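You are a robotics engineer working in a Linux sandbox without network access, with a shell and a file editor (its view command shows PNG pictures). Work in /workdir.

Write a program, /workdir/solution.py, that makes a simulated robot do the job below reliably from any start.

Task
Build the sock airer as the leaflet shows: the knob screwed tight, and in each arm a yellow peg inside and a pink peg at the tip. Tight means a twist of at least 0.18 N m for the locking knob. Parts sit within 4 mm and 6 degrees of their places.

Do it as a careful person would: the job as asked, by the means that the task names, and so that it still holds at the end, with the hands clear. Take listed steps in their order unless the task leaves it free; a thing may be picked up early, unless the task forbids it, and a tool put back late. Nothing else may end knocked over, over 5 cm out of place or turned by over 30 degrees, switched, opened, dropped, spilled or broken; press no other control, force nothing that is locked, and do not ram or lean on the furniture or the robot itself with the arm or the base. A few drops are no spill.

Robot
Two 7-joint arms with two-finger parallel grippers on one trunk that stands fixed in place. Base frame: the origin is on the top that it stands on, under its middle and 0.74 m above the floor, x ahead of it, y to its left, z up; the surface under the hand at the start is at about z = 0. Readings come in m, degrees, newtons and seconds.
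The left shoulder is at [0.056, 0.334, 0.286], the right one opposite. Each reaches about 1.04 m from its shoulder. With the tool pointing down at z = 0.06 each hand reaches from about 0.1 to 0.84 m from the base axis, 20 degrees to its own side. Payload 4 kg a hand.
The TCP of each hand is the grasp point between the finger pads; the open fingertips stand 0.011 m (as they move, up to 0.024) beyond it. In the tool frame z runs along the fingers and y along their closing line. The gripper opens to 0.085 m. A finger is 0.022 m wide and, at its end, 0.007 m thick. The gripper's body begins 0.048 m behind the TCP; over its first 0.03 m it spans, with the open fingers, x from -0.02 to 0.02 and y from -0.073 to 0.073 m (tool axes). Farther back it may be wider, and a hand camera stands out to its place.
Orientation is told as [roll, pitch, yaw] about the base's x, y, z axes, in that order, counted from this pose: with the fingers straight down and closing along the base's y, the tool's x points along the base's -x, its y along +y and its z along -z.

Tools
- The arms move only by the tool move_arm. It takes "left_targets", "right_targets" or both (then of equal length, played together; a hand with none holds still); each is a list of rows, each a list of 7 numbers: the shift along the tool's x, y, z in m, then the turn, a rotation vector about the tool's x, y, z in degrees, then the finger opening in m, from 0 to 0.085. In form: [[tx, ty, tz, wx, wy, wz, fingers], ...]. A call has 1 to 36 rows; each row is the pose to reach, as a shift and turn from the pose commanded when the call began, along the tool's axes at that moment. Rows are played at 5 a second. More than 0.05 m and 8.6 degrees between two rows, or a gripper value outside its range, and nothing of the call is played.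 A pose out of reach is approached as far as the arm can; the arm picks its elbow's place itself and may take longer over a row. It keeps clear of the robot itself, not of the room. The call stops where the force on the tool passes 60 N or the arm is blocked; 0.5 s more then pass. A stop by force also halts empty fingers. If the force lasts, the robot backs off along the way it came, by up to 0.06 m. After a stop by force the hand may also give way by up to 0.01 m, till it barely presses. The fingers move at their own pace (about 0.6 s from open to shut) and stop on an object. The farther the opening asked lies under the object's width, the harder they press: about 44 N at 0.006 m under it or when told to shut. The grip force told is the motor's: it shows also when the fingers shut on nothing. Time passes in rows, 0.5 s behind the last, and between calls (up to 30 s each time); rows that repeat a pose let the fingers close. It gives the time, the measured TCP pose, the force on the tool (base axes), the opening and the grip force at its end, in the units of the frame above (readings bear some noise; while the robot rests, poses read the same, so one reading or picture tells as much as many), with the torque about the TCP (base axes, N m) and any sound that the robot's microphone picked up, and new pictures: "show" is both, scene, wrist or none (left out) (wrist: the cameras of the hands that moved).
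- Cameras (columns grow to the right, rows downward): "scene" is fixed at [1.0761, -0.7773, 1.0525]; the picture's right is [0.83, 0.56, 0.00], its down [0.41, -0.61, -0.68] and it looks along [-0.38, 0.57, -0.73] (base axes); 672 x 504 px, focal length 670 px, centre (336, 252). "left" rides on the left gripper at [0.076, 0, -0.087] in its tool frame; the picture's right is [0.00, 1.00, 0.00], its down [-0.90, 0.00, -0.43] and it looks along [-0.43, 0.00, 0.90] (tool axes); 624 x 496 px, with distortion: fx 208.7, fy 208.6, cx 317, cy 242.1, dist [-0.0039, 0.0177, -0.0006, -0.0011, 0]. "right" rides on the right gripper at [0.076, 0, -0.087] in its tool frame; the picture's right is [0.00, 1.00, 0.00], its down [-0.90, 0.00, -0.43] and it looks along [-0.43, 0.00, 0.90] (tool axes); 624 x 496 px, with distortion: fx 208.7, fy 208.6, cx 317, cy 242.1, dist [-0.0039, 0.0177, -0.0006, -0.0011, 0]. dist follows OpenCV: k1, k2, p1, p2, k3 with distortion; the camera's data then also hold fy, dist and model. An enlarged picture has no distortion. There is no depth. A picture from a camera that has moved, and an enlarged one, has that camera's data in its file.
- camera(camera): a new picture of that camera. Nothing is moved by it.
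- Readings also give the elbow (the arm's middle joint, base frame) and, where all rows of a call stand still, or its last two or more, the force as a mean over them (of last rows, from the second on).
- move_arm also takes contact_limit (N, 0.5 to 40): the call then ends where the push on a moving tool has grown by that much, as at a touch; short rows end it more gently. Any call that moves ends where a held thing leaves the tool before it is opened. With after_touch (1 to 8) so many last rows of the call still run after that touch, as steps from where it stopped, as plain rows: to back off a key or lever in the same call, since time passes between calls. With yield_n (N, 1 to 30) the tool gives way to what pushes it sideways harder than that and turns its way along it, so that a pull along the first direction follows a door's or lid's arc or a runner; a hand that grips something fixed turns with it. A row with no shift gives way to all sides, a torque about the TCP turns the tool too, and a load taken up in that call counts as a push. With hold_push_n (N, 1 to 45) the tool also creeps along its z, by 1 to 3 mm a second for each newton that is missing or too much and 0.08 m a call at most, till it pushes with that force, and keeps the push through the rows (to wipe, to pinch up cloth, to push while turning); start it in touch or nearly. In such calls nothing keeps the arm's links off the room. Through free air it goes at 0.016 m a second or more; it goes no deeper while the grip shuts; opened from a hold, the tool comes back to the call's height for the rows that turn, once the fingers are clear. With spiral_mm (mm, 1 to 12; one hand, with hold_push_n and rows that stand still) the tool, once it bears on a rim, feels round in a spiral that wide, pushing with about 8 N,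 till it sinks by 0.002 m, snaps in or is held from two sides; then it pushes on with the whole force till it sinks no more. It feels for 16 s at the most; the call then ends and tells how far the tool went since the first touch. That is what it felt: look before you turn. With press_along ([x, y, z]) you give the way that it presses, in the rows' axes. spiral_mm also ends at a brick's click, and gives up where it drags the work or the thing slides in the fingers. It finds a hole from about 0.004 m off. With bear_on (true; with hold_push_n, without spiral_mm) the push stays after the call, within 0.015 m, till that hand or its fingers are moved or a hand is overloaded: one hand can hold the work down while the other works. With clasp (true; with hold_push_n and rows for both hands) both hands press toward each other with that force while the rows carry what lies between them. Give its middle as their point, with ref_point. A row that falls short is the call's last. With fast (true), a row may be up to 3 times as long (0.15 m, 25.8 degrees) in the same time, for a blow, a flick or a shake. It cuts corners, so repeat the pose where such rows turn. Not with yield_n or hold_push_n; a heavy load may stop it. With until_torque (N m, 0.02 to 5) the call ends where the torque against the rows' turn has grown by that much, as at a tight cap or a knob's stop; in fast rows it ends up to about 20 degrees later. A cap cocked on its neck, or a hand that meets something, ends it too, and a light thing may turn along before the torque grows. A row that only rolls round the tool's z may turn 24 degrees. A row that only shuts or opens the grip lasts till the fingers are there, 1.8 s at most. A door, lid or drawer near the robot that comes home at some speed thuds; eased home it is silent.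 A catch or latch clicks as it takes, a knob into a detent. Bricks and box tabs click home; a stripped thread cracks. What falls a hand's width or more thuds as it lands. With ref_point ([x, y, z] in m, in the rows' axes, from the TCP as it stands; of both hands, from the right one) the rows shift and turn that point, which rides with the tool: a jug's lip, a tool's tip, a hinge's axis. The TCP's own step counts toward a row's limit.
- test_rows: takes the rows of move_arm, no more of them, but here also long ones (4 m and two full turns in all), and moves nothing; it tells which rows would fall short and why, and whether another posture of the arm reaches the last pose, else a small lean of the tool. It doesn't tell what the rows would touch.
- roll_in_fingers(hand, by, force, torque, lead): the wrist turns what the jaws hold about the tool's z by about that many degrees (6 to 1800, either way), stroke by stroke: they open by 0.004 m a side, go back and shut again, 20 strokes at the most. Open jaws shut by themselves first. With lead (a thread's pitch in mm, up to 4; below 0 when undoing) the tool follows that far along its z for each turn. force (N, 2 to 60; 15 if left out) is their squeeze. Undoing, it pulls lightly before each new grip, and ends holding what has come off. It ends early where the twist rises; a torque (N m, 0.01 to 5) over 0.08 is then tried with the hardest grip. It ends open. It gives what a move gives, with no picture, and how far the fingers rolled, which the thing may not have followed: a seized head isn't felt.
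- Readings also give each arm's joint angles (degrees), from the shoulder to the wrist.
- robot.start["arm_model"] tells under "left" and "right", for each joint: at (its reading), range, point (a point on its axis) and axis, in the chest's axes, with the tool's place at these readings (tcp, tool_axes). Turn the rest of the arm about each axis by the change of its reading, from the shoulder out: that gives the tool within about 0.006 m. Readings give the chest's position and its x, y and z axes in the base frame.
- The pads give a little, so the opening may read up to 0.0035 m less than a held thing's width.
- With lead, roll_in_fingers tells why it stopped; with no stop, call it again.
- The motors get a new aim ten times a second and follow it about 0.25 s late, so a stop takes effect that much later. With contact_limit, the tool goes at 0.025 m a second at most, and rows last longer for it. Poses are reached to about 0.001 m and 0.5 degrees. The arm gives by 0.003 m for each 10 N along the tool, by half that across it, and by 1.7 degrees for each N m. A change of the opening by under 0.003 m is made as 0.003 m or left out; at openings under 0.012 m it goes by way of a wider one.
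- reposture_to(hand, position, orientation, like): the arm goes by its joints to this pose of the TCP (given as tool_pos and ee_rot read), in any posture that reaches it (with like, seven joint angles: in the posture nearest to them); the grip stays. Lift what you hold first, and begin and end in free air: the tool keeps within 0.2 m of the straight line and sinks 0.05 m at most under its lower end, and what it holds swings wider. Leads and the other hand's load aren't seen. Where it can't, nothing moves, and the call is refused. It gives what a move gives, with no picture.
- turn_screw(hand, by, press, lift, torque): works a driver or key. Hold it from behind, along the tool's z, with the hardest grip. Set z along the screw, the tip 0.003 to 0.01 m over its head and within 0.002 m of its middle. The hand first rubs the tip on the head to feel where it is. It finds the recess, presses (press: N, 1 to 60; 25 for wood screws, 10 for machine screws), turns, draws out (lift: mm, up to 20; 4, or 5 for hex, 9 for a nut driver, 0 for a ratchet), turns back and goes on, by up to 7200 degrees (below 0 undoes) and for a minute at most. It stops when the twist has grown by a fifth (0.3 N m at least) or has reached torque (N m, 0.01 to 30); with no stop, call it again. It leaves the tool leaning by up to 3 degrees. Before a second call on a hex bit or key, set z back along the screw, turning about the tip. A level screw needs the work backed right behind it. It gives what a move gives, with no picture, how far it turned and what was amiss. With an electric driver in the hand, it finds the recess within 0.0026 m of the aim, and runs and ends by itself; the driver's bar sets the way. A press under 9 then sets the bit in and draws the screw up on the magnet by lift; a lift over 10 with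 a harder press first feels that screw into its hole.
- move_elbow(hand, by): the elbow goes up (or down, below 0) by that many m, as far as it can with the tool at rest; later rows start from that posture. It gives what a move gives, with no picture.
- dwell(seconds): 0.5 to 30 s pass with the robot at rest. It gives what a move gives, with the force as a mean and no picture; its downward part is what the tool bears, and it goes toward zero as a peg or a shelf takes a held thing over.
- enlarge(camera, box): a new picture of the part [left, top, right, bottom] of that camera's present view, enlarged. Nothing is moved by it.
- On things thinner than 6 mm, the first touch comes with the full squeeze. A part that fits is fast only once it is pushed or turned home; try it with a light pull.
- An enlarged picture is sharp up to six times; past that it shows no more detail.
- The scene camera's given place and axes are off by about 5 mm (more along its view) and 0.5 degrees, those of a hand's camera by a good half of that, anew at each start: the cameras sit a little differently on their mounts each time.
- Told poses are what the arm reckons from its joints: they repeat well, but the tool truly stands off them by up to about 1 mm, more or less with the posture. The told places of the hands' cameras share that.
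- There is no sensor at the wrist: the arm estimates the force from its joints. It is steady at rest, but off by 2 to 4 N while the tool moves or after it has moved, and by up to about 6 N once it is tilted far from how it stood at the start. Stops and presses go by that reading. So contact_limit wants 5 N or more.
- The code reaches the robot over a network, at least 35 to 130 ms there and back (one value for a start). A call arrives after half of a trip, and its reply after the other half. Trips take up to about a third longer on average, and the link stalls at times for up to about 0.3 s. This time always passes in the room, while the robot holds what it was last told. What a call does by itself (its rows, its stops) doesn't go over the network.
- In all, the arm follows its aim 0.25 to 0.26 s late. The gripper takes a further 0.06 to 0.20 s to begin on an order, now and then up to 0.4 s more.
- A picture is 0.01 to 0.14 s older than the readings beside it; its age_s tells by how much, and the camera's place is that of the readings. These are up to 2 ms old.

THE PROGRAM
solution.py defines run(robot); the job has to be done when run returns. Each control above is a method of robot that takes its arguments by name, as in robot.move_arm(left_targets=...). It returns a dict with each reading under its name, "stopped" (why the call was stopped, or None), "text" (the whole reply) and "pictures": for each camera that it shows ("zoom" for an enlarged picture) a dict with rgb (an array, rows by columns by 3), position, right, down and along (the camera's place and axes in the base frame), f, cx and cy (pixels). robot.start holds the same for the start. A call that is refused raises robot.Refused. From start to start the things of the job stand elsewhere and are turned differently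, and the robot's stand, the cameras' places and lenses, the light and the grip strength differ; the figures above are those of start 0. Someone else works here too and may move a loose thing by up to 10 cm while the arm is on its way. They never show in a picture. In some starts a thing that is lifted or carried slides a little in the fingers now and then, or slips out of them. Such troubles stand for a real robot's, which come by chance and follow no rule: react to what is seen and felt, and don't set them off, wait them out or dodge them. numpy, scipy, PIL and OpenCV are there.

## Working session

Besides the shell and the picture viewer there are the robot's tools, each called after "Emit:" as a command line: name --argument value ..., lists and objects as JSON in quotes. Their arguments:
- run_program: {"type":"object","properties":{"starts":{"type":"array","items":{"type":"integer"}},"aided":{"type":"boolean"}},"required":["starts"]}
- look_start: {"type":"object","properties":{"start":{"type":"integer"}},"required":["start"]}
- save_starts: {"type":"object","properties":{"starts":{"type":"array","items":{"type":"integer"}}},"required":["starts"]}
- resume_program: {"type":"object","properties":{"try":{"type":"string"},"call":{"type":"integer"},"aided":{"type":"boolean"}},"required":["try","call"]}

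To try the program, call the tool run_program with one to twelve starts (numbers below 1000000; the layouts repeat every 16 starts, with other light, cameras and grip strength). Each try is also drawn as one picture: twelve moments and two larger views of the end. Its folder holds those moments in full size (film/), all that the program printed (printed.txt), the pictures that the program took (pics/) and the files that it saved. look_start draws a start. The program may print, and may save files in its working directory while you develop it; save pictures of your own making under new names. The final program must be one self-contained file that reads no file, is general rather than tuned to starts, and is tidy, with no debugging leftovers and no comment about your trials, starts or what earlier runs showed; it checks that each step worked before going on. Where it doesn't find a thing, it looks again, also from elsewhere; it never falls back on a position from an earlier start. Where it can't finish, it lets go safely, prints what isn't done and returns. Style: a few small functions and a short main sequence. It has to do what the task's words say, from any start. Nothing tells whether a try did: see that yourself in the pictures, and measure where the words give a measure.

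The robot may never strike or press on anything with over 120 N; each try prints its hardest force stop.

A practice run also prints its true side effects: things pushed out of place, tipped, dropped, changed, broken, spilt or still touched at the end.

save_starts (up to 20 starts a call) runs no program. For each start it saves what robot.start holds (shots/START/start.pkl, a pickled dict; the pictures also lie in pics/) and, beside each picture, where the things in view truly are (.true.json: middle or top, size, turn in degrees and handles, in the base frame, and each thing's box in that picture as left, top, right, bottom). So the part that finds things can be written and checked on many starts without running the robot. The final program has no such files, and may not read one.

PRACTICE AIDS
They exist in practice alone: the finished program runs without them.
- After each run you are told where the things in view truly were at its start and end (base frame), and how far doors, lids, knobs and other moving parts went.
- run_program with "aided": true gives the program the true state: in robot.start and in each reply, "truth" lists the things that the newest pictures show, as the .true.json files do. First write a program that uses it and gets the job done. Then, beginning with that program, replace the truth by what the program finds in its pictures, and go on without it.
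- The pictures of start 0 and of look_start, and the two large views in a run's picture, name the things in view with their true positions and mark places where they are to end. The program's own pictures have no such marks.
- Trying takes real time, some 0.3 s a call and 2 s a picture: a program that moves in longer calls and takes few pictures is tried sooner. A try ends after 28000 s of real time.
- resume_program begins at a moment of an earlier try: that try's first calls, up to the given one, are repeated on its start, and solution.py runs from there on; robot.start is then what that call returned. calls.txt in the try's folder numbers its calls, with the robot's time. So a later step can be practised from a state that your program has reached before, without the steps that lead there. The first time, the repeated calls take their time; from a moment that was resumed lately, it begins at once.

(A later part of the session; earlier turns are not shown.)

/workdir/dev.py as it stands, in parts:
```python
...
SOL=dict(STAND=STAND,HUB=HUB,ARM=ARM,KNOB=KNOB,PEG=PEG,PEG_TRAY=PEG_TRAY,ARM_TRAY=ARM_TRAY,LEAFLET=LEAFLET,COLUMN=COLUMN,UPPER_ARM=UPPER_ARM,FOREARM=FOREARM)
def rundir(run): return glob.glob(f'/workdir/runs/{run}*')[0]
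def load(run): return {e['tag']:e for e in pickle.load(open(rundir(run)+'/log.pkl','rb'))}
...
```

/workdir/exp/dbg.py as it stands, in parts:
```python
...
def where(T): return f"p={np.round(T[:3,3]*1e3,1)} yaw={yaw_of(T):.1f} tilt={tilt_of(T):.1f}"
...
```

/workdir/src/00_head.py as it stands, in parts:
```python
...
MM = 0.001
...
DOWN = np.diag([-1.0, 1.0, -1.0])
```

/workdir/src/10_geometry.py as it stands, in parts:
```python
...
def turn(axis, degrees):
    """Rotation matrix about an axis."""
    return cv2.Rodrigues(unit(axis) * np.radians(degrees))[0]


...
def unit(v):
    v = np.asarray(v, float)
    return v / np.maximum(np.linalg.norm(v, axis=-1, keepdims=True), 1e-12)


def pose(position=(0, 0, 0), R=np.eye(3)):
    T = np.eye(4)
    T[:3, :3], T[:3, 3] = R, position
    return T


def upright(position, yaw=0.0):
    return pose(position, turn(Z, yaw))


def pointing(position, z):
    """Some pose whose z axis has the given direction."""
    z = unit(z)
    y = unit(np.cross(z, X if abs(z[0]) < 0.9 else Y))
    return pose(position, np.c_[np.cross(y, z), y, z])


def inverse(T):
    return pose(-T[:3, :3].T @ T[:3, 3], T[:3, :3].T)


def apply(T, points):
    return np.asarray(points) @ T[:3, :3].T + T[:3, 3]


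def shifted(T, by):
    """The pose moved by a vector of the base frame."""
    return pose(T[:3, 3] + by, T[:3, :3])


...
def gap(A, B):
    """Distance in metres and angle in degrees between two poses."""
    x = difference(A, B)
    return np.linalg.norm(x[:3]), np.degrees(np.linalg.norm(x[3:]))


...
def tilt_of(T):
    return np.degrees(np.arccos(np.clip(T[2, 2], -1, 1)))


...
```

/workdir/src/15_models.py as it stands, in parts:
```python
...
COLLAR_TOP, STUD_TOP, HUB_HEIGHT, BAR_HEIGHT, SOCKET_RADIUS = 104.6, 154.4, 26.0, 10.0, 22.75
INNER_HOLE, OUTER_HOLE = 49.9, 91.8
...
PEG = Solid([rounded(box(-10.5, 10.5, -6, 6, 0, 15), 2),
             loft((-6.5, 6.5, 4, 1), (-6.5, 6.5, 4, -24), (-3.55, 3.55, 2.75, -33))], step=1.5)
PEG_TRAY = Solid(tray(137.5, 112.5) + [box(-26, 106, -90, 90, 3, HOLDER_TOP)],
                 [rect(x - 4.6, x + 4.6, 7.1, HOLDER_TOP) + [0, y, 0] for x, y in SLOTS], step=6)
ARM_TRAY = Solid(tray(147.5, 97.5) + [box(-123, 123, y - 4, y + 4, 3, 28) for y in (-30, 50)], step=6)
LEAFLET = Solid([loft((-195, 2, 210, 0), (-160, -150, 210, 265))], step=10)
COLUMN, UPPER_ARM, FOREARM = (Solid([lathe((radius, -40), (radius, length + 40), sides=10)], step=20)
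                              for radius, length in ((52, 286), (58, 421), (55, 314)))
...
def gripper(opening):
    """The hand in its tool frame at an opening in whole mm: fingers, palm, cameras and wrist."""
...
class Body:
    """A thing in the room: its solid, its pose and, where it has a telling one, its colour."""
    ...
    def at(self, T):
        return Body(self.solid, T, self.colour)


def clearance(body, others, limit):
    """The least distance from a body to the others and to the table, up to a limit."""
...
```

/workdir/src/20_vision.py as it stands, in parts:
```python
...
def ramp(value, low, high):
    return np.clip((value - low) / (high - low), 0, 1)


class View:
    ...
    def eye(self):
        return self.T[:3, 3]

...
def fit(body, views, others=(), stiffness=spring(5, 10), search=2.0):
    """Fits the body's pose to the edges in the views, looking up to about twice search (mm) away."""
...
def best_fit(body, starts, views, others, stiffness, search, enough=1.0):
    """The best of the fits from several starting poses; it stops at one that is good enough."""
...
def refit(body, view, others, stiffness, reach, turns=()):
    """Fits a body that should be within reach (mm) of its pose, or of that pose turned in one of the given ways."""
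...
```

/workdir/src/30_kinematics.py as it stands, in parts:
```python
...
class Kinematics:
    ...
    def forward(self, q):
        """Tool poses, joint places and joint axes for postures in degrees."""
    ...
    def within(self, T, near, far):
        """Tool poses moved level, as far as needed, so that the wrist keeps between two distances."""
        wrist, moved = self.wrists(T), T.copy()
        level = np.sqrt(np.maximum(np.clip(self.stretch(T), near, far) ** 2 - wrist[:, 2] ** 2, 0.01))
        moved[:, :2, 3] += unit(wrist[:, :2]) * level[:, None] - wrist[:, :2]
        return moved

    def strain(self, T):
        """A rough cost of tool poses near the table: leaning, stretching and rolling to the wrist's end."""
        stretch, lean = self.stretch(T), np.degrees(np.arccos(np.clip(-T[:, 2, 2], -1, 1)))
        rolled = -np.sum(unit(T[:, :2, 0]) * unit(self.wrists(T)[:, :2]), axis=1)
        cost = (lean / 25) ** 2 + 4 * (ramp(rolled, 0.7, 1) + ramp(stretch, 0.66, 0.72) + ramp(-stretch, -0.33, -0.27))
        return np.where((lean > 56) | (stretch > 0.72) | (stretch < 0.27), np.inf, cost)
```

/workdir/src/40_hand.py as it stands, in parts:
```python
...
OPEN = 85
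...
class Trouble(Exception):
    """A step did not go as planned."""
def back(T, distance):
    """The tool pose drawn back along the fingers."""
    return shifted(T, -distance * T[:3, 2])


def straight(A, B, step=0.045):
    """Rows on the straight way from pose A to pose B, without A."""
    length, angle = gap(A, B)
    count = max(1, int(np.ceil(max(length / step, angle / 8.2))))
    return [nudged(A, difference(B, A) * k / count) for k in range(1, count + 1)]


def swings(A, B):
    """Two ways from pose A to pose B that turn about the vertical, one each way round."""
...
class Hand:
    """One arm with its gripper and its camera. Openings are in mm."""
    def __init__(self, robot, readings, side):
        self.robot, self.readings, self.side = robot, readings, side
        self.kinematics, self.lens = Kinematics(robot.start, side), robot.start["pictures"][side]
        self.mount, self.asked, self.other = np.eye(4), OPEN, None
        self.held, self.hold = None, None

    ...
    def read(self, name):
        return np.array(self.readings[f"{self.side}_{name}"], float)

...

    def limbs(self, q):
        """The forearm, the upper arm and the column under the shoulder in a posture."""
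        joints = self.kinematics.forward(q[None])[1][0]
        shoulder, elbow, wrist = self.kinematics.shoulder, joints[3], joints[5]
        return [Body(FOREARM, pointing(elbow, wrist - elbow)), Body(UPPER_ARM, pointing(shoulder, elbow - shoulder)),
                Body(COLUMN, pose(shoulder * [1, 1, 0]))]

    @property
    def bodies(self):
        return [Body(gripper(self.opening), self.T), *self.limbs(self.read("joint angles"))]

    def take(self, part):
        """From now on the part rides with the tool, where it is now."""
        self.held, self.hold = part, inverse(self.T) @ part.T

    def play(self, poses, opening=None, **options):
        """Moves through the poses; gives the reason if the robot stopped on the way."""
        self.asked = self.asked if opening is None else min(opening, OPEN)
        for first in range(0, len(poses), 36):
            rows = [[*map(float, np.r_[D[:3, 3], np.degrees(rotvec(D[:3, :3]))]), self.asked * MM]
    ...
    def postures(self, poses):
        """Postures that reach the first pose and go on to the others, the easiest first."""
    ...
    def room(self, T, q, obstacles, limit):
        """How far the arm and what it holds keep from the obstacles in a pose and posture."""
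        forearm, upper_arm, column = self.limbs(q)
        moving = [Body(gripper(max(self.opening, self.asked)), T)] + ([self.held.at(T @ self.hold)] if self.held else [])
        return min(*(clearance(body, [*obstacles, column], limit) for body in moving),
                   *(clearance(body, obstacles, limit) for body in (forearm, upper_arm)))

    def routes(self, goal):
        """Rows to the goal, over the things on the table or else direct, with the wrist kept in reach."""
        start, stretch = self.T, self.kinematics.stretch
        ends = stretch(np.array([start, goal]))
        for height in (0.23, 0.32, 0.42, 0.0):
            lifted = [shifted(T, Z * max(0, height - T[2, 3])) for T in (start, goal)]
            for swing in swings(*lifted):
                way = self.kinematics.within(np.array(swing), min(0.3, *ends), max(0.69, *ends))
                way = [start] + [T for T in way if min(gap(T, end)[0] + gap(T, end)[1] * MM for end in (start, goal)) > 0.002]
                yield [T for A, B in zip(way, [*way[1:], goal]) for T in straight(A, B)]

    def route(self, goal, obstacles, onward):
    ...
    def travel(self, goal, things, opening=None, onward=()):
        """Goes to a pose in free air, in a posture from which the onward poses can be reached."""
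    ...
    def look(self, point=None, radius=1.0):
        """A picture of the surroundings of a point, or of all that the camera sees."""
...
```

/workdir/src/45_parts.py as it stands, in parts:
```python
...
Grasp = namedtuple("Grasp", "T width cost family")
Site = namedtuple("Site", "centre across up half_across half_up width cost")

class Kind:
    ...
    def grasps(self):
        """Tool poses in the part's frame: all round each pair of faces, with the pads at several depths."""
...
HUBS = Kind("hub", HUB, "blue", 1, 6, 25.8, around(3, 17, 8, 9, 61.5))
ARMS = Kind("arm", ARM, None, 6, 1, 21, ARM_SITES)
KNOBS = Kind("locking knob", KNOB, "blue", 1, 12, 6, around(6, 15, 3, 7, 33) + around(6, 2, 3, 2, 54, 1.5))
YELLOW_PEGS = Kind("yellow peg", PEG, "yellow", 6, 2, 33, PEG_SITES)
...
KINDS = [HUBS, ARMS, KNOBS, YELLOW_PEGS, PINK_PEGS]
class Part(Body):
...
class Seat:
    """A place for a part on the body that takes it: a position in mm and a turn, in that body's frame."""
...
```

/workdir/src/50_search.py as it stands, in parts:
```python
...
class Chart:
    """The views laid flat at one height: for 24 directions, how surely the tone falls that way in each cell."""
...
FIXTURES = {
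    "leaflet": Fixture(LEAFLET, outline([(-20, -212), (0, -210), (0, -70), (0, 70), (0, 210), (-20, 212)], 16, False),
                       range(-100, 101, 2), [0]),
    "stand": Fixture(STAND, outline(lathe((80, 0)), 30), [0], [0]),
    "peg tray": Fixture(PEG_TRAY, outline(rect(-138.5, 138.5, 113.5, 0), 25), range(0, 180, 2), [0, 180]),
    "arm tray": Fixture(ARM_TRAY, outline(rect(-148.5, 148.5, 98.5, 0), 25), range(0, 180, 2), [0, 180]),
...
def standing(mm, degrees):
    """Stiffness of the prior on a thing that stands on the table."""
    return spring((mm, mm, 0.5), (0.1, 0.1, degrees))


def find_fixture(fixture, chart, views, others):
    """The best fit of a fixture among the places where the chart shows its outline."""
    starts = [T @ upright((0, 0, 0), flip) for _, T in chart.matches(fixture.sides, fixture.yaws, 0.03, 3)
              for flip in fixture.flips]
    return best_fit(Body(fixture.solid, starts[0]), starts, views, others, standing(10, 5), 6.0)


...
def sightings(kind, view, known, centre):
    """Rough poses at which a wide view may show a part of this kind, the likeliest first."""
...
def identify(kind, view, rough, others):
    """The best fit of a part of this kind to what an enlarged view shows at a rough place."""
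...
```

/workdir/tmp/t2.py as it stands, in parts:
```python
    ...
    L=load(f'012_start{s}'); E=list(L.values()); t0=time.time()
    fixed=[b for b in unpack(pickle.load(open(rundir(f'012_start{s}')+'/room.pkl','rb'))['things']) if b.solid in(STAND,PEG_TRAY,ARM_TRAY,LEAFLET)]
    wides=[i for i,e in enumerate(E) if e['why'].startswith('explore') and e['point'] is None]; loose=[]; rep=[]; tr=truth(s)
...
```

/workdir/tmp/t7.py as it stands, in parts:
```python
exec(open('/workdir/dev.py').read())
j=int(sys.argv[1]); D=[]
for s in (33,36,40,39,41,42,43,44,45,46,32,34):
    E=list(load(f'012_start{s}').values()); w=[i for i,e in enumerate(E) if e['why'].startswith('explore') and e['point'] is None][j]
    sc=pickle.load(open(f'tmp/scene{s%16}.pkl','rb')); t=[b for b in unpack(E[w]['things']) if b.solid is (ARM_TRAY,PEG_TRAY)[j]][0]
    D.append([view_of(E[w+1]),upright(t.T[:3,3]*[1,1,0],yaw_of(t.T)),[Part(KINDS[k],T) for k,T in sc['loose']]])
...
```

```bash
cd /workdir && cat > src/60_plan.py <<'E'
# ---------------------------------------------------------------- planning grips

HOVER, TIGHTEST, ROOMY = 0.06, 0.7 * MM, 4 * MM
Fingers = namedtuple("Fingers", "cost opening")
Pickup = namedtuple("Pickup", "cost part hand grasp opening rise")
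Delivery = namedtuple("Delivery", "cost seat spin opening short")
Handover = namedtuple("Handover", "cost grasp opening release place")


def cheapest(bounds, option_at):
    """The cheapest option that holds up, given an array of lower bounds on the options' costs."""
    best = None
    for flat in np.argsort(bounds, axis=None):
        index = np.unravel_index(flat, bounds.shape)
        if bounds[index] >= (best.cost if best else np.inf):
            break
        option = option_at(*index)
        if option and (best is None or option.cost < best.cost):
            best = option
    return best


def finger_room(T, width, part, others, spares=(14, 9, 5)):
    """The opening at which the fingers best get to a grip on a part and away again, if there is one."""
    def least(opening, bodies, distances):
        return min(clearance(Body(gripper(min(opening, OPEN)), back(T, d)), bodies, ROOMY) for d in distances)

    shut, way, options = least(width, others, [0]), (0, 0.008, 0.018, 0.035, HOVER), []
    for spare in spares if shut > TIGHTEST and least(width + 2, [part], [0]) > 0.2 * MM else ():
        room = min(shut, least(width + spare, others, way))
        if room > TIGHTEST and least(width + spare, [part], way[1:4]) > TIGHTEST:
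            options.append(Fingers(3 * ramp(-room, -ROOMY, -TIGHTEST) + ramp(-spare, -14, -5) ** 2 * 2, width + spare))
            if room == shut:
                break
    return min(options, default=None)


def way_out(T, width, part, others):
    """How far a gripped part has to rise before the hand can draw back with it; None if it is stuck."""
    hold, loose = inverse(T) @ part.T, [body for body in others if isinstance(body, Part)]
    touching = min(0, clearance(part, loose, 0)) - 0.5 * MM
    for rise in (0.04, 0.012):
        rising = [shifted(T, Z * rise * share) for share in (0.15, 0.4, 1)]
        drawing = [back(rising[-1], HOVER * share) for share in (0.15, 0.4, 1)]
        if (all(clearance(part.at(P @ hold), loose, 0) > touching for P in rising)
                and all(clearance(part.at(P @ hold), others, ROOMY) > TIGHTEST for P in drawing)
                and all(clearance(Body(gripper(width), P), others, ROOMY) > TIGHTEST for P in rising + drawing)):
            return rise
    return None


def limbs_clear(hand, poses, others):
    """The limbs in the first posture that goes through the poses and keeps them off the others, or None."""
    for q in hand.postures(poses)[:3]:
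        limbs = hand.limbs(q)
        if all(clearance(limb, others, 0.02) > 0.015 for limb in limbs[:2]):
            return limbs
    return None


def turning_cost(T, poses):
    """A small cost for how far the tool has to turn from a pose to each of some others."""
    return np.arccos(np.clip((np.einsum("ij,nij->n", T[:3, :3], poses[:, :3, :3]) - 1) / 2, -1, 1)) / 6


class Planner:
    """Chooses how parts of one kind get from where they lie to the free seats, the farthest seat first."""

    def __init__(self, room, kind, seats):
        self.room, self.kind = room, kind
        source = np.mean([part.middle for part in room.lying(kind)] or [room.stand.middle], axis=0)
        shoulder = min((hand.kinematics.shoulder for hand in room.hands), key=lambda s: np.linalg.norm(s - source))
        seats = sorted(seats, key=lambda seat: -np.linalg.norm(seat.T[:3, 3] - shoulder))
        self.targets = [(seat, spin, 0.8 * rank) for rank, seat in enumerate(seats) for spin in kind.spins]
        self.deliveries = {}

    def obstacles(self, hand, part):
        return [*self.room.besides(part), *hand.other.parked_bodies, hand.column]

    def delivery_bounds(self, hand, grips):
        """For tool poses in the part's frame, a lower bound on the cost of bringing it to each target."""
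        return np.array([hand.kinematics.strain(seat.T @ spin @ grips) + rank for seat, spin, rank in self.targets]).T

    def delivery_to(self, hand, part, grip, width, seat, spin, cost=0.0):
        """How a part held in a grip goes into a seat: all the way or, a peg, nearly so."""
        others = self.obstacles(hand, part)
        for short in (0, 0.009) if part.solid is PEG else (0,):
            placed = part.at(shifted(seat.T @ spin, Z * short))
            T = placed.T @ grip
            fingers = finger_room(T, width, placed, others)
            if (fingers and all(clearance(Body(gripper(width), shifted(T, Z * z)), others, ROOMY) > TIGHTEST for z in (0.015, 0.035))
                    and limbs_clear(hand, [shifted(T, Z * 0.07), T, back(T, HOVER)], others)):
                return Delivery(cost + fingers.cost + 300 * short, seat, spin, fingers.opening, short)
        return None

    def delivery(self, hand, part, grip, width):
        """The best way into any seat for a part held in a grip, if there is one."""
        bounds = self.delivery_bounds(hand, grip[None])[0]
        return cheapest(bounds, lambda i: self.delivery_to(hand, part, grip, width, *self.targets[i][:2], bounds[i]))

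    def grasp_delivery(self, hand, part, index):
        if (hand, index) not in self.deliveries:
            grasp = self.kind.grasps[index]
            self.deliveries[hand, index] = self.delivery(hand, part, grasp.T, grasp.width)
        return self.deliveries[hand, index]

    def meeting(self, giver, part, given, taken):
        """A pose of the part high over the table at which both hands reach their grips on it."""
        apart = unit(taken[:3, 2] - given[:3, 2])
        between = unit(np.cross(apart, np.cross(taken[:3, 2] + given[:3, 2] + 0.01 * given[:3, 0], apart)))
        across = Y * np.sign(giver.kinematics.shoulder[1])
        R = np.c_[across, -Z, np.cross(across, -Z)] @ np.array([apart, between, np.cross(apart, between)])
        things = self.room.besides(part)
        for pitch, x, yaw, z in itertools.product((0, -30, 30, -60, 60), (0.5, 0.42), (0, -25, 25), (0.27, 0.36)):
            place = pose((x, 0, z), turn(Z, yaw) @ turn(Y, pitch) @ R) @ pose(-(given[:3, 3] + taken[:3, 3]) / 2)
            bodies = []
            for hand, T in ((giver, place @ given), (giver.other, place @ taken)):
                limbs = limbs_clear(hand, [back(T, HOVER), T], things + bodies)
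                if limbs is None or clearance(Body(gripper(OPEN), T), things, 0.04) < 0.03:
                    break
                bodies += [*limbs, Body(gripper(OPEN), T)]
            else:
                return place
        return None

    def handover(self, giver, part, given, width):
        """How the other hand takes over a part that is held in a grip, in a way that suits a seat."""
        def option_at(index):
            grasp, aloft = self.kind.grasps[index], part.at(pose(Z))
            G, T = aloft.T @ given, aloft.T @ grasp.T
            taking = finger_room(T, grasp.width, aloft, [Body(gripper(width), G)], (20, 14))
            giving = taking and finger_room(G, width, aloft, [Body(gripper(grasp.width), T)], (14, 9))
            delivery = giving and self.grasp_delivery(giver.other, part, index)
            place = self.meeting(giver, part, given, grasp.T) if delivery else None
            if place is not None:
                return Handover(grasp.cost + taking.cost + giving.cost + delivery.cost, grasp, taking.opening, giving.opening, place)
            return None

        grips, costs = self.kind.grasp_table
        bounds = costs + self.delivery_bounds(giver.other, grips).min(axis=1)
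        crowded = (grips[:, :3, 2] @ given[:3, 2] > 0.6) | (np.linalg.norm(grips[:, :3, 3] - given[:3, 3], axis=1) < 0.02)
        bounds[crowded] = np.inf
        bounds[bounds > np.sort(bounds)[min(250, len(bounds) - 1)]] = np.inf
        return cheapest(bounds + 0.7, option_at)

    def pickup(self, parts, stay=None):
        """The best grip on any of the parts; stay is a hand that hovers over one and should go on from there."""
        grips, costs = self.kind.grasp_table
        hands = self.room.hands
        reaching = np.array([[costs + hand.kinematics.strain(part.T @ grips) + 0.5 * (hand is not self.room.busy)
                              + turning_cost(hand.T, part.T @ grips) * (40 if hand is stay else 1) + 4 * (stay is hand.other)
                              for hand in hands] for part in parts])

        @lru_cache(maxsize=None)
        def lifting(p, h, g):
            part, hand, grasp = parts[p], hands[h], self.kind.grasps[g]
            T, others = part.T @ grasp.T, self.obstacles(hand, part)
            fingers = finger_room(T, grasp.width, part, others)
            rise = fingers and way_out(T, grasp.width, part, others)
            if rise and limbs_clear(hand, [back(T, HOVER), T, back(shifted(T, Z * rise), HOVER)], others):
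                return Pickup(reaching[p, h, g] + fingers.cost, part, hand, grasp, fingers.opening, rise)
            return None

        def direct(p, h, g):
            onward = lifting(p, h, g) and self.grasp_delivery(hands[h], parts[p], g)
            return onward and lifting(p, h, g)._replace(cost=lifting(p, h, g).cost + onward.cost)

        def passed(p, h, g):
            grasp = self.kind.grasps[g]
            if not lifting(p, h, g) or (p, h, grasp.family) in tried:
                return None
            tried.add((p, h, grasp.family))
            onward = self.handover(hands[h], parts[p], grasp.T, grasp.width)
            return onward and lifting(p, h, g)._replace(cost=lifting(p, h, g).cost + onward.cost + 4)

        tried = set()
        best = cheapest(reaching + [self.delivery_bounds(hand, grips).min(axis=1) for hand in hands], direct)
        if best is None or best.cost > 9:
            bounds = reaching + 7
            other = cheapest(np.where(bounds < (best.cost if best else np.inf), bounds, np.inf), passed)
            best = min(filter(None, (best, other)), key=lambda option: option.cost, default=None)
        return best
E
python3 - <<'E'
p='/workdir/src/40_hand.py'; s=open(p).read()
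s=s.replace('''    def limbs(self, q):
        """The forearm, the upper arm and the column under the shoulder in a posture."""
        joints = self.kinematics.forward(q[None])[1][0]
        shoulder, elbow, wrist = self.kinematics.shoulder, joints[3], joints[5]
        return [Body(FOREARM, pointing(elbow, wrist - elbow)), Body(UPPER_ARM, pointing(shoulder, elbow - shoulder)),
                Body(COLUMN, pose(shoulder * [1, 1, 0]))]

    @property
    def bodies(self):
        return [Body(gripper(self.opening), self.T), *self.limbs(self.read("joint angles"))]
''','''    def limbs(self, q):
        """The forearm and the upper arm in a posture."""
        joints = self.kinematics.forward(q[None])[1][0]
        shoulder, elbow, wrist = self.kinematics.shoulder, joints[3], joints[5]
        return [Body(FOREARM, pointing(elbow, wrist - elbow)), Body(UPPER_ARM, pointing(shoulder, elbow - shoulder))]

    @property
    def bodies(self):
        return [Body(gripper(self.opening), self.T), *self.limbs(self.read("joint angles")), self.column]

    def lookout(self, inward=-30, pitch=0):
        """A high pose ahead of the shoulder, turned toward the other hand by so many degrees."""
        ahead = turn(Z, inward if self.side == "right" else -inward)
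        return pose(self.column.T[:3, 3] + ahead @ [0.42 + pitch / 500, 0, 0.36], ahead @ turn(Z, 180) @ DOWN @ turn(Y, pitch))

    @cached_property
    def parked_bodies(self):
        return [Body(gripper(OPEN), self.lookout()), *self.limbs(self.postures([self.lookout()])[0]), self.column]
''')
s=s.replace('''        self.mount, self.asked, self.other = np.eye(4), OPEN, None
''','''        self.column = Body(COLUMN, pose(self.kinematics.shoulder * [1, 1, 0]))
        self.mount, self.asked, self.other = np.eye(4), OPEN, None
''')
s=s.replace('''        forearm, upper_arm, column = self.limbs(q)
''','').replace('''[*obstacles, column], limit)''','''[*obstacles, self.column], limit)''').replace("for body in (forearm, upper_arm)))","for body in self.limbs(q)))")
s=s.replace('''        for height in (0.23, 0.32, 0.42, 0.0):
            lifted = [shifted(T, Z * max(0, height - T[2, 3])) for T in (start, goal)]
            for swing in swings(*lifted):
                way = self.kinematics.within(np.array(swing), min(0.3, *ends), max(0.69, *ends))
                way = [start] + [T for T in way if min(gap(T, end)[0] + gap(T, end)[1] * MM for end in (start, goal)) > 0.002]
                yield [T for A, B in zip(way, [*way[1:], goal]) for T in straight(A, B)]
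''','''        for lead, height in itertools.product((0, 0.1), (0.23, 0.32, 0.42, 0.0)):
            first, last = (back(T, lead * (T[2, 3] < 0.2)) for T in (start, goal))
            for swing in swings(*(shifted(T, Z * max(0, height - T[2, 3])) for T in (first, last))):
                way = [start]
                for T in (first, *self.kinematics.within(np.array(swing), min(0.3, *ends), max(0.69, *ends)), last):
                    if min(np.dot(gap(T, end), (1, MM)) for end in (way[-1], goal)) > 0.002:
                        way.append(T)
                yield [T for A, B in zip(way, [*way[1:], goal]) for T in straight(A, B)]
''')
open(p,'w').write(s)
p='/workdir/src/60_plan.py'; s=open(p).read()
s=s.replace("for limb in limbs[:2])","for limb in limbs)"); open(p,'w').write(s)
p='/workdir/src/45_parts.py'; s=open(p).read()
s=s.rstrip('\n')+'''

    def offset(self, T):
        """How a part at a pose stands to the seat: metres aside, metres above, degrees turned, and the nearest spin."""
        spin = min(self.kind.spins, key=lambda spin: gap(T, self.T @ spin)[1])
        shift = T[:3, 3] - self.T[:3, 3]
        return Offset(np.linalg.norm(shift[:2]), shift[2], tilt_of(T) if self.kind is KNOBS else gap(T, self.T @ spin)[1], spin)
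'''
s=s.replace('''Site = namedtuple''','''Offset = namedtuple("Offset", "aside above angle spin")
Site = namedtuple''')
open(p,'w').write(s)
E
cat > tmp/t8.py <<'E'
# offline planning over the surveyed scenes
exec(open('/workdir/dev.py').read())
class Rb: pass
def scene(s):
    r=Rb(); r.start=pickle.load(open(rundir(f'012_start{s}')+'/room.pkl','rb'))['start']; room=Room(r)
    sc=pickle.load(open(f'tmp/scene{s%16}.pkl','rb'))
    room.fixtures={n.lower().replace('_',' '):Body(SOL[n],T) for n,T,_ in sc['fixed']}; room.loose=[Part(KINDS[k],T) for k,T in sc['loose']]
    return room
def lean(T): return round(np.degrees(np.arccos(-T[2,2])))
if __name__=='__main__':
  for s in map(int,sys.argv[1:]):
    room=scene(s); rep=[]; t00=time.time()
    for kind in KINDS:
        room.seats+=room.seats_for(kind)
        while (seats:=room.free_seats(kind)):
            t0=time.time(); P=Planner(room,kind,seats); p=P.pickup(room.lying(kind))
            if p is None: rep.append(f'NONE[{kind.name} {room.lying(kind)[0].middle*1e3} tilt {tilt_of(room.lying(kind)[0].T):.0f} {time.time()-t0:.0f}s]'); part=room.lying(kind)[0]; seats[0].part=part; part.T=seats[0].T; room.loose.remove(part); continue
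            hand=p.hand; d=P.delivery(hand,p.part,p.grasp.T,p.grasp.width); tag=hand.side[0]; g=p.grasp; l0=lean(p.part.T@g.T)
            if d is None or d.cost>8:
                h=P.handover(hand,p.part,g.T,g.width)
                if h: hand=hand.other; g=h.grasp; d=P.delivery(hand,p.part,g.T,g.width); tag+='>'+hand.side[0]
            dt=time.time()-t0
            rep.append(f"{kind.name[0].upper()}{tag}{p.cost:.0f}"+(f"/{l0},{lean(d.seat.T@d.spin@g.T)}" if l0+lean(d.seat.T@d.spin@g.T)>5 else '')+('s' if d.short else '')+(f'({dt:.0f}s)' if dt>3 else ''))
            room.busy=hand; p.part.T=d.seat.T@d.spin; d.seat.part=p.part; room.loose.remove(p.part)
    print(s,' '.join(rep),f'{time.time()-t00:.0f}s',flush=True)
E
cat > src/70_room.py <<'E'
# ---------------------------------------------------------------- what stands where

def credible(kind, found):
    return found.score > (0.42 if kind.solid is PEG else 0.6) and found.seen > 35


class Room:
    """The hands, and the things on the table as they were last seen."""

    def __init__(self, robot):
        readings = dict(robot.start)
        self.hands = left, right = Hand(robot, readings, "left"), Hand(robot, readings, "right")
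        left.other, right.other, self.busy = right, left, left
        self.fixtures, self.loose, self.seats, self.leads = {}, [], [], []

    @property
    def stand(self):
        return self.fixtures["stand"]

    @property
    def airer(self):
        return [self.stand, *(seat.part for seat in self.seats if seat.part)]

    @property
    def things(self):
        return [*self.fixtures.values(), *self.loose, *(seat.part for seat in self.seats if seat.part)]

    def besides(self, *bodies):
        return [thing for thing in self.things if thing not in bodies]

    def lying(self, kind):
        return [part for part in self.loose if part.kind is kind]

    def fitted(self, kind):
        return [seat.part for seat in self.seats if seat.kind is kind and seat.part]

    def missing(self, kind):
        return kind.count - len(self.lying(kind)) - len(self.fitted(kind))

    def free_seats(self, kind):
        return [seat for seat in self.seats if seat.kind is kind and not seat.part]

    def seats_for(self, kind):
        """The seats that the parts fitted so far offer to a kind."""
        if kind is HUBS or kind is KNOBS:
            return [Seat(kind, self.stand, (0, 0, COLLAR_TOP if kind is HUBS else STUD_TOP - kind.entry / MM))]
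        if kind is ARMS:
            return [Seat(kind, hub, (SOCKET_RADIUS, 0, HUB_HEIGHT), 60 * k) for hub in self.fitted(HUBS) for k in range(6)]
        return [Seat(kind, arm, (INNER_HOLE if kind is YELLOW_PEGS else OUTER_HOLE, 0, BAR_HEIGHT)) for arm in self.fitted(ARMS)]

    def park(self, hand):
        if gap(hand.T, hand.lookout())[0] > 0.01:
            hand.travel(hand.lookout(), self.things)

    def go(self, hand, T, opening=None, onward=()):
        """Takes one hand to a pose, with the other out of its way."""
        self.park(hand.other)
        self.busy = hand
        hand.travel(T, self.things, opening, onward)

    def view_from_above(self, point, distance, choice=0):
        """Brings a camera over a point, from another side for each choice, and gives its hand."""
        for hand in sorted(self.hands, key=lambda hand: abs(np.linalg.norm(hand.kinematics.shoulder - point) - 0.5)):
            vantages = list(itertools.islice(hand.vantages(point, distance, self.things), 4 * choice + 1))
            if vantages:
                self.go(hand, vantages[-1], OPEN)
                return hand
        raise Trouble("no camera gets there")

    def find_fixtures(self):
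        """Looks over the whole table with both hands and finds the leaflet, the stand and the trays."""
        views = []
        for stops in (((0, 0), (35, 0), (35, 25)), ((-30, 0), (15, 25), (55, 0))):
            for hand, stop in itertools.product(self.hands, stops):
                self.go(hand, hand.lookout(*stop))
                views.append(hand.look())
            chart = Chart(views, (), 0.008, (0.45, 0), (0.48, 0.76), 0.004, 3)
            for name, fixture in FIXTURES.items():
                self.fixtures.pop(name, None)
                found = find_fixture(fixture, chart, views, self.things)
                if found.score > 0.35:
                    self.fixtures[name] = Body(fixture.solid, found.T)
            if len(self.fixtures) == len(FIXTURES):
                return
        if "stand" not in self.fixtures:
            raise Trouble("the stand is not to be seen")

    def calibrate(self, hand):
        """Measures the stand from three sides, and with it how the hand's camera sits."""
        point, views, sides = apply(self.stand.T, Z * 0.125), [], []
        for apart in (0, 100, 100, 50, 50):
            vantages = (T for T in hand.vantages(point, 0.2, self.things) if all(gap(T, B)[1] > apart for B in sides))
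            if len(sides) < 3 and (T := next(vantages, None)) is not None:
                self.go(hand, T)
                sides.append(T)
                views.append(hand.look(point, 0.06))
        self.stand.T = fit(self.stand, views, (), standing(10, 1), 6.0).T
        for _ in range(2):
            hand.mount, T = calibrate(self.stand, views, standing(10, 2))
            starts = [T @ upright((0, 0, 0), yaw) for yaw in range(-30, 30, 10)]
            self.stand.T = best_fit(self.stand, starts, views, (), standing(1, 10), 1.0).T

    def explore(self, point, kinds, choice=0):
        """Looks at the table round a point and notes the parts of these kinds that are not yet known."""
        hand = self.view_from_above(point, 0.36, choice)
        wide = hand.look()
        for tray in (body for body in self.fixtures.values() if body.solid in (PEG_TRAY, ARM_TRAY)):
            if np.linalg.norm(tray.middle - point) < 0.15:
                found = refit(tray, hand.look(tray.middle, 0.16), self.besides(tray), standing(5, 2), 8)
                tray.T = found.T if found.score > 0.35 else tray.T
        for kind in kinds:
            known = [body for body in self.things if body.solid is LEAFLET or getattr(body, "kind", None) is kind]
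            for rough in sightings(kind, wide, known, point):
                if self.missing(kind):
                    self.examine(hand, kind, rough)

    def examine(self, hand, kind, rough):
        """Takes an enlarged look at a sighting and notes the part if it is there."""
        found = identify(kind, hand.look(rough[:3, 3], kind.solid.radius + 0.018), rough, self.things)
        part = Part(kind, found.T)
        if credible(kind, found) and clearance(part, self.loose, 0) > -0.004:
            self.loose.append(part)
E
(timeout 550 python3 tmp/t8.py 33 36 40 39 41 42 > tmp/o1.txt 2>&1 & timeout 550 python3 tmp/t8.py 43 44 45 46 32 34 > tmp/o2.txt 2>&1; wait); cat tmp/o1.txt tmp/o2.txt
```

```text
(no output)
```

```bash
cd /workdir && ls -la src tmp/o1.txt tmp/o2.txt tmp/t8.py && pgrep -af t8.py; cat > tmp/t9.py <<'E'
__name__='x'
exec(open('/workdir/tmp/t8.py').read())
import cProfile,pstats,signal
room=scene(33)
def h(*a): raise KeyboardInterrupt
signal.signal(signal.SIGALRM,h); signal.alarm(40)
pr=cProfile.Profile(); pr.enable()
try:
    for kind in KINDS:
        room.seats+=room.seats_for(kind)
        while (seats:=room.free_seats(kind)):
            t0=time.time(); P=Planner(room,kind,seats); p=P.pickup(room.lying(kind)); print(kind.name,len(kind.grasps),p and (round(p.cost,1),p.hand.side,p.grasp.family,p.opening),round(time.time()-t0,1),flush=True)
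            d=P.delivery(p.hand,p.part,p.grasp.T,p.grasp.width)
            p.part.T=d.seat.T@d.spin; d.seat.part=p.part; room.loose.remove(p.part)
except KeyboardInterrupt: pass
pr.disable(); pstats.Stats(pr).sort_stats('cumtime').print_stats(16)
E
timeout 100 python3 tmp/t9.py 2>&1 | cut -c1-150 | tail -40
```

```text
-rw-r--r-- 1 agent agent    0 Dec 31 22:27 tmp/o1.txt
-rw-r--r-- 1 agent agent    0 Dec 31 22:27 tmp/o2.txt
-rw-r--r-- 1 agent agent 1765 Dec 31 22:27 tmp/t8.py

src:
total 104
drwxr-xr-x 2 agent agent  4096 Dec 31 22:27 .
drwxr-xr-x 9 agent agent  4096 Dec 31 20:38 ..
-rw-r--r-- 1 agent agent   752 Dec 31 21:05 00_head.py
-rw-r--r-- 1 agent agent  7258 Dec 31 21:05 10_geometry.py
-rw-r--r-- 1 agent agent  4288 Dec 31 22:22 15_models.py
-rw-r--r-- 1 agent agent 13628 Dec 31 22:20 20_vision.py
-rw-r--r-- 1 agent agent  5189 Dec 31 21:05 30_kinematics.py
-rw-r--r-- 1 agent agent 10705 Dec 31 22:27 40_hand.py
-rw-r--r-- 1 agent agent  4100 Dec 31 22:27 45_parts.py
-rw-r--r-- 1 agent agent 10393 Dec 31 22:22 50_search.py
-rw-r--r-- 1 agent agent 10095 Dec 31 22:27 60_plan.py
-rw-r--r-- 1 agent agent  5949 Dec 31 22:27 70_room.py
hub 2546 None 23.3
Traceback (most recent call last):
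  File "/workdir/tmp/t9.py", line 13, in <module>
    d=P.delivery(p.hand,p.part,p.grasp.T,p.grasp.width)
                 ^^^^^^
AttributeError: 'NoneType' object has no attribute 'hand'
```

```bash
cd /workdir && ls -la . src exp tmp | head -120 && wc -l src/*.py && cat build.py
```

```text
.:
total 124
drwxr-xr-x  9 agent agent  4096 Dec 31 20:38 .
drwxr-xr-x 22 root  root   4096 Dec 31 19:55 ..
-rw-r--r--  1 agent agent   447 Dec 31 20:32 build.py
-rw-r--r--  1 agent agent  1934 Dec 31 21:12 dev.py
drwxr-xr-x  2 agent agent  4096 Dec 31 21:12 exp
-rw-r--r--  1 agent agent   255 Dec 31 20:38 mkstate.py
-rw-r--r--  1 agent agent   598 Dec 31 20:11 mont.py
drwxr-xr-x  2 agent agent  4096 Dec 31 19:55 pics
drwxr-xr-x 35 agent agent  4096 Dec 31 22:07 runs
drwxr-xr-x 17 agent agent  4096 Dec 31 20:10 shots
-rw-r--r--  1 agent agent   669 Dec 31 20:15 showlog.py
-rw-r--r--  1 agent agent   901 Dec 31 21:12 sl.py
-rw-r--r--  1 agent agent 59455 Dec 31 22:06 solution.py
drwxr-xr-x  2 agent agent  4096 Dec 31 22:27 src
drwxr-xr-x  3 agent agent  4096 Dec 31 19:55 start0
drwxr-xr-x  2 agent agent  4096 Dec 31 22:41 tmp

exp:
total 68
drwxr-xr-x 2 agent agent 4096 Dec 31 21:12 .
drwxr-xr-x 9 agent agent 4096 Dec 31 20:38 ..
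-rw-r--r-- 1 agent agent 3112 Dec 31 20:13 base.py
-rw-r--r-- 1 agent agent 3181 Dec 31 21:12 dbg.py
-rw-r--r-- 1 agent agent 1454 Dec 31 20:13 e1.py
-rw-r--r-- 1 agent agent 2303 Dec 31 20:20 e2.py
-rw-r--r-- 1 agent agent 5690 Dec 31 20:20 kin.py
-rw-r--r-- 1 agent agent 1812 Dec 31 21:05 p0.py
-rw-r--r-- 1 agent agent 4298 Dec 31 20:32 p1.py
-rw-r--r-- 1 agent agent 3021 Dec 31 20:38 p2.py
-rw-r--r-- 1 agent agent 1102 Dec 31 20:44 p3.py
-rw-r--r-- 1 agent agent 2537 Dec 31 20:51 p4.py
-rw-r--r-- 1 agent agent  862 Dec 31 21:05 s1.py
-rw-r--r-- 1 agent agent  465 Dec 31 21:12 s2.py
-rw-r--r-- 1 agent agent 2976 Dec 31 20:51 state.py

src:
total 104
drwxr-xr-x 2 agent agent  4096 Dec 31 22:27 .
drwxr-xr-x 9 agent agent  4096 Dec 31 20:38 ..
-rw-r--r-- 1 agent agent   752 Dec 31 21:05 00_head.py
-rw-r--r-- 1 agent agent  7258 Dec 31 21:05 10_geometry.py
-rw-r--r-- 1 agent agent  4288 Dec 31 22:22 15_models.py
-rw-r--r-- 1 agent agent 13628 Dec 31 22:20 20_vision.py
-rw-r--r-- 1 agent agent  5189 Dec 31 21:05 30_kinematics.py
-rw-r--r-- 1 agent agent 10705 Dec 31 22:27 40_hand.py
-rw-r--r-- 1 agent agent  4100 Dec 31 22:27 45_parts.py
-rw-r--r-- 1 agent agent 10393 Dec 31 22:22 50_search.py
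-rw-r--r-- 1 agent agent 10095 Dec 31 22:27 60_plan.py
-rw-r--r-- 1 agent agent  5949 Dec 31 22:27 70_room.py

tmp:
total 160352
drwxr-xr-x 2 agent agent     4096 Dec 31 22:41 .
drwxr-xr-x 9 agent agent     4096 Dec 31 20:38 ..
-rw-r--r-- 1 agent agent      457 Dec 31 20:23 E12.pkl
-rw-r--r-- 1 agent agent    86721 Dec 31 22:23 a.png
-rw-r--r-- 1 agent agent  2818313 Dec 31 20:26 b.png
-rw-r--r-- 1 agent agent  1535332 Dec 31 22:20 b0.png
-rw-r--r-- 1 agent agent  1558317 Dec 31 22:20 b1.png
-rw-r--r-- 1 agent agent      459 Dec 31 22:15 both.sh
-rw-r--r-- 1 agent agent    10543 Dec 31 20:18 dev_engine.py
-rw-r--r-- 1 agent agent 60486456 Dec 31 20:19 g1.pkl
-rw-r--r-- 1 agent agent     1040 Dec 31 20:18 g1.py
-rw-r--r-- 1 agent agent 88404839 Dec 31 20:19 g2.pkl
-rw-r--r-- 1 agent agent     1488 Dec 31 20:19 g2.py
-rw-r--r-- 1 agent agent     2671 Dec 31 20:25 g3.py
-rw-r--r-- 1 agent agent     2667 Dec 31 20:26 g4.py
-rw-r--r-- 1 agent agent     1907 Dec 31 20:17 ik1.py
-rw-r--r-- 1 agent agent   930553 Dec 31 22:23 ims33.pkl
-rw-r--r-- 1 agent agent        5 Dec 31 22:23 ims43.pkl
-rw-r--r-- 1 agent agent  3524978 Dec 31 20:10 m0.png
-rw-r--r-- 1 agent agent  3457439 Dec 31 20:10 m1.png
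-rw-r--r-- 1 agent agent  1171864 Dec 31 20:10 m2.png
-rw-r--r-- 1 agent agent     1569 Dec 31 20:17 meas.py
-rw-r--r-- 1 agent agent     2569 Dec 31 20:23 meas2.py
-rw-r--r-- 1 agent agent        0 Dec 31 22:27 o1.txt
-rw-r--r-- 1 agent agent        0 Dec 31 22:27 o2.txt
-rw-r--r-- 1 agent agent     4152 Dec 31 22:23 scene0.pkl
-rw-r--r-- 1 agent agent     4152 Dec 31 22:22 scene1.pkl
-rw-r--r-- 1 agent agent     4152 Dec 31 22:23 scene10.pkl
-rw-r--r-- 1 agent agent     4152 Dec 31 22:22 scene11.pkl
-rw-r--r-- 1 agent agent     4152 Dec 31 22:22 scene12.pkl
-rw-r--r-- 1 agent agent     4152 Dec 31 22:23 scene13.pkl
-rw-r--r-- 1 agent agent     4152 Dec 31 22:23 scene14.pkl
-rw-r--r-- 1 agent agent     4152 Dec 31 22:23 scene2.pkl
-rw-r--r-- 1 agent agent     4152 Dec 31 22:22 scene4.pkl
-rw-r--r-- 1 agent agent     4152 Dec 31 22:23 scene7.pkl
-rw-r--r-- 1 agent agent     4152 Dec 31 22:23 scene8.pkl
-rw-r--r-- 1 agent agent     4152 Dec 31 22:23 scene9.pkl
-rw-r--r-- 1 agent agent      466 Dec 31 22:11 t1.py
-rw-r--r-- 1 agent agent     2441 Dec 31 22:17 t2.py
-rw-r--r-- 1 agent agent      658 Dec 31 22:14 t3.py
-rw-r--r-- 1 agent agent      580 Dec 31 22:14 t4.py
-rw-r--r-- 1 agent agent      852 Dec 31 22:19 t5.py
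-rw-r--r-- 1 agent agent      494 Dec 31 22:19 t6.py
-rw-r--r-- 1 agent agent     1709 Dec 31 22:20 t7.py
-rw-r--r-- 1 agent agent     1765 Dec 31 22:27 t8.py
-rw-r--r-- 1 agent agent      797 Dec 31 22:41 t9.py
   22 src/00_head.py
  184 src/10_geometry.py
   76 src/15_models.py
  260 src/20_vision.py
   94 src/30_kinematics.py
  205 src/40_hand.py
   79 src/45_parts.py
  180 src/50_search.py
  182 src/60_plan.py
  122 src/70_room.py
 1404 total
#!/usr/bin/env python3
# build.py [extra files...]: concatenates src/*.py (and experiment files instead of src/9*) into solution.py
import sys,glob
extra=sys.argv[1:]
files=[f for f in sorted(glob.glob('/workdir/src/*.py')) if not(extra and '/90_' in f)]+extra
text='\n\n\n'.join(open(f).read().strip('\n') for f in files)+'\n'
compile(text,'solution.py','exec'); open('/workdir/solution.py','w').write(text); print(len(text.split('\n')),'lines')
```

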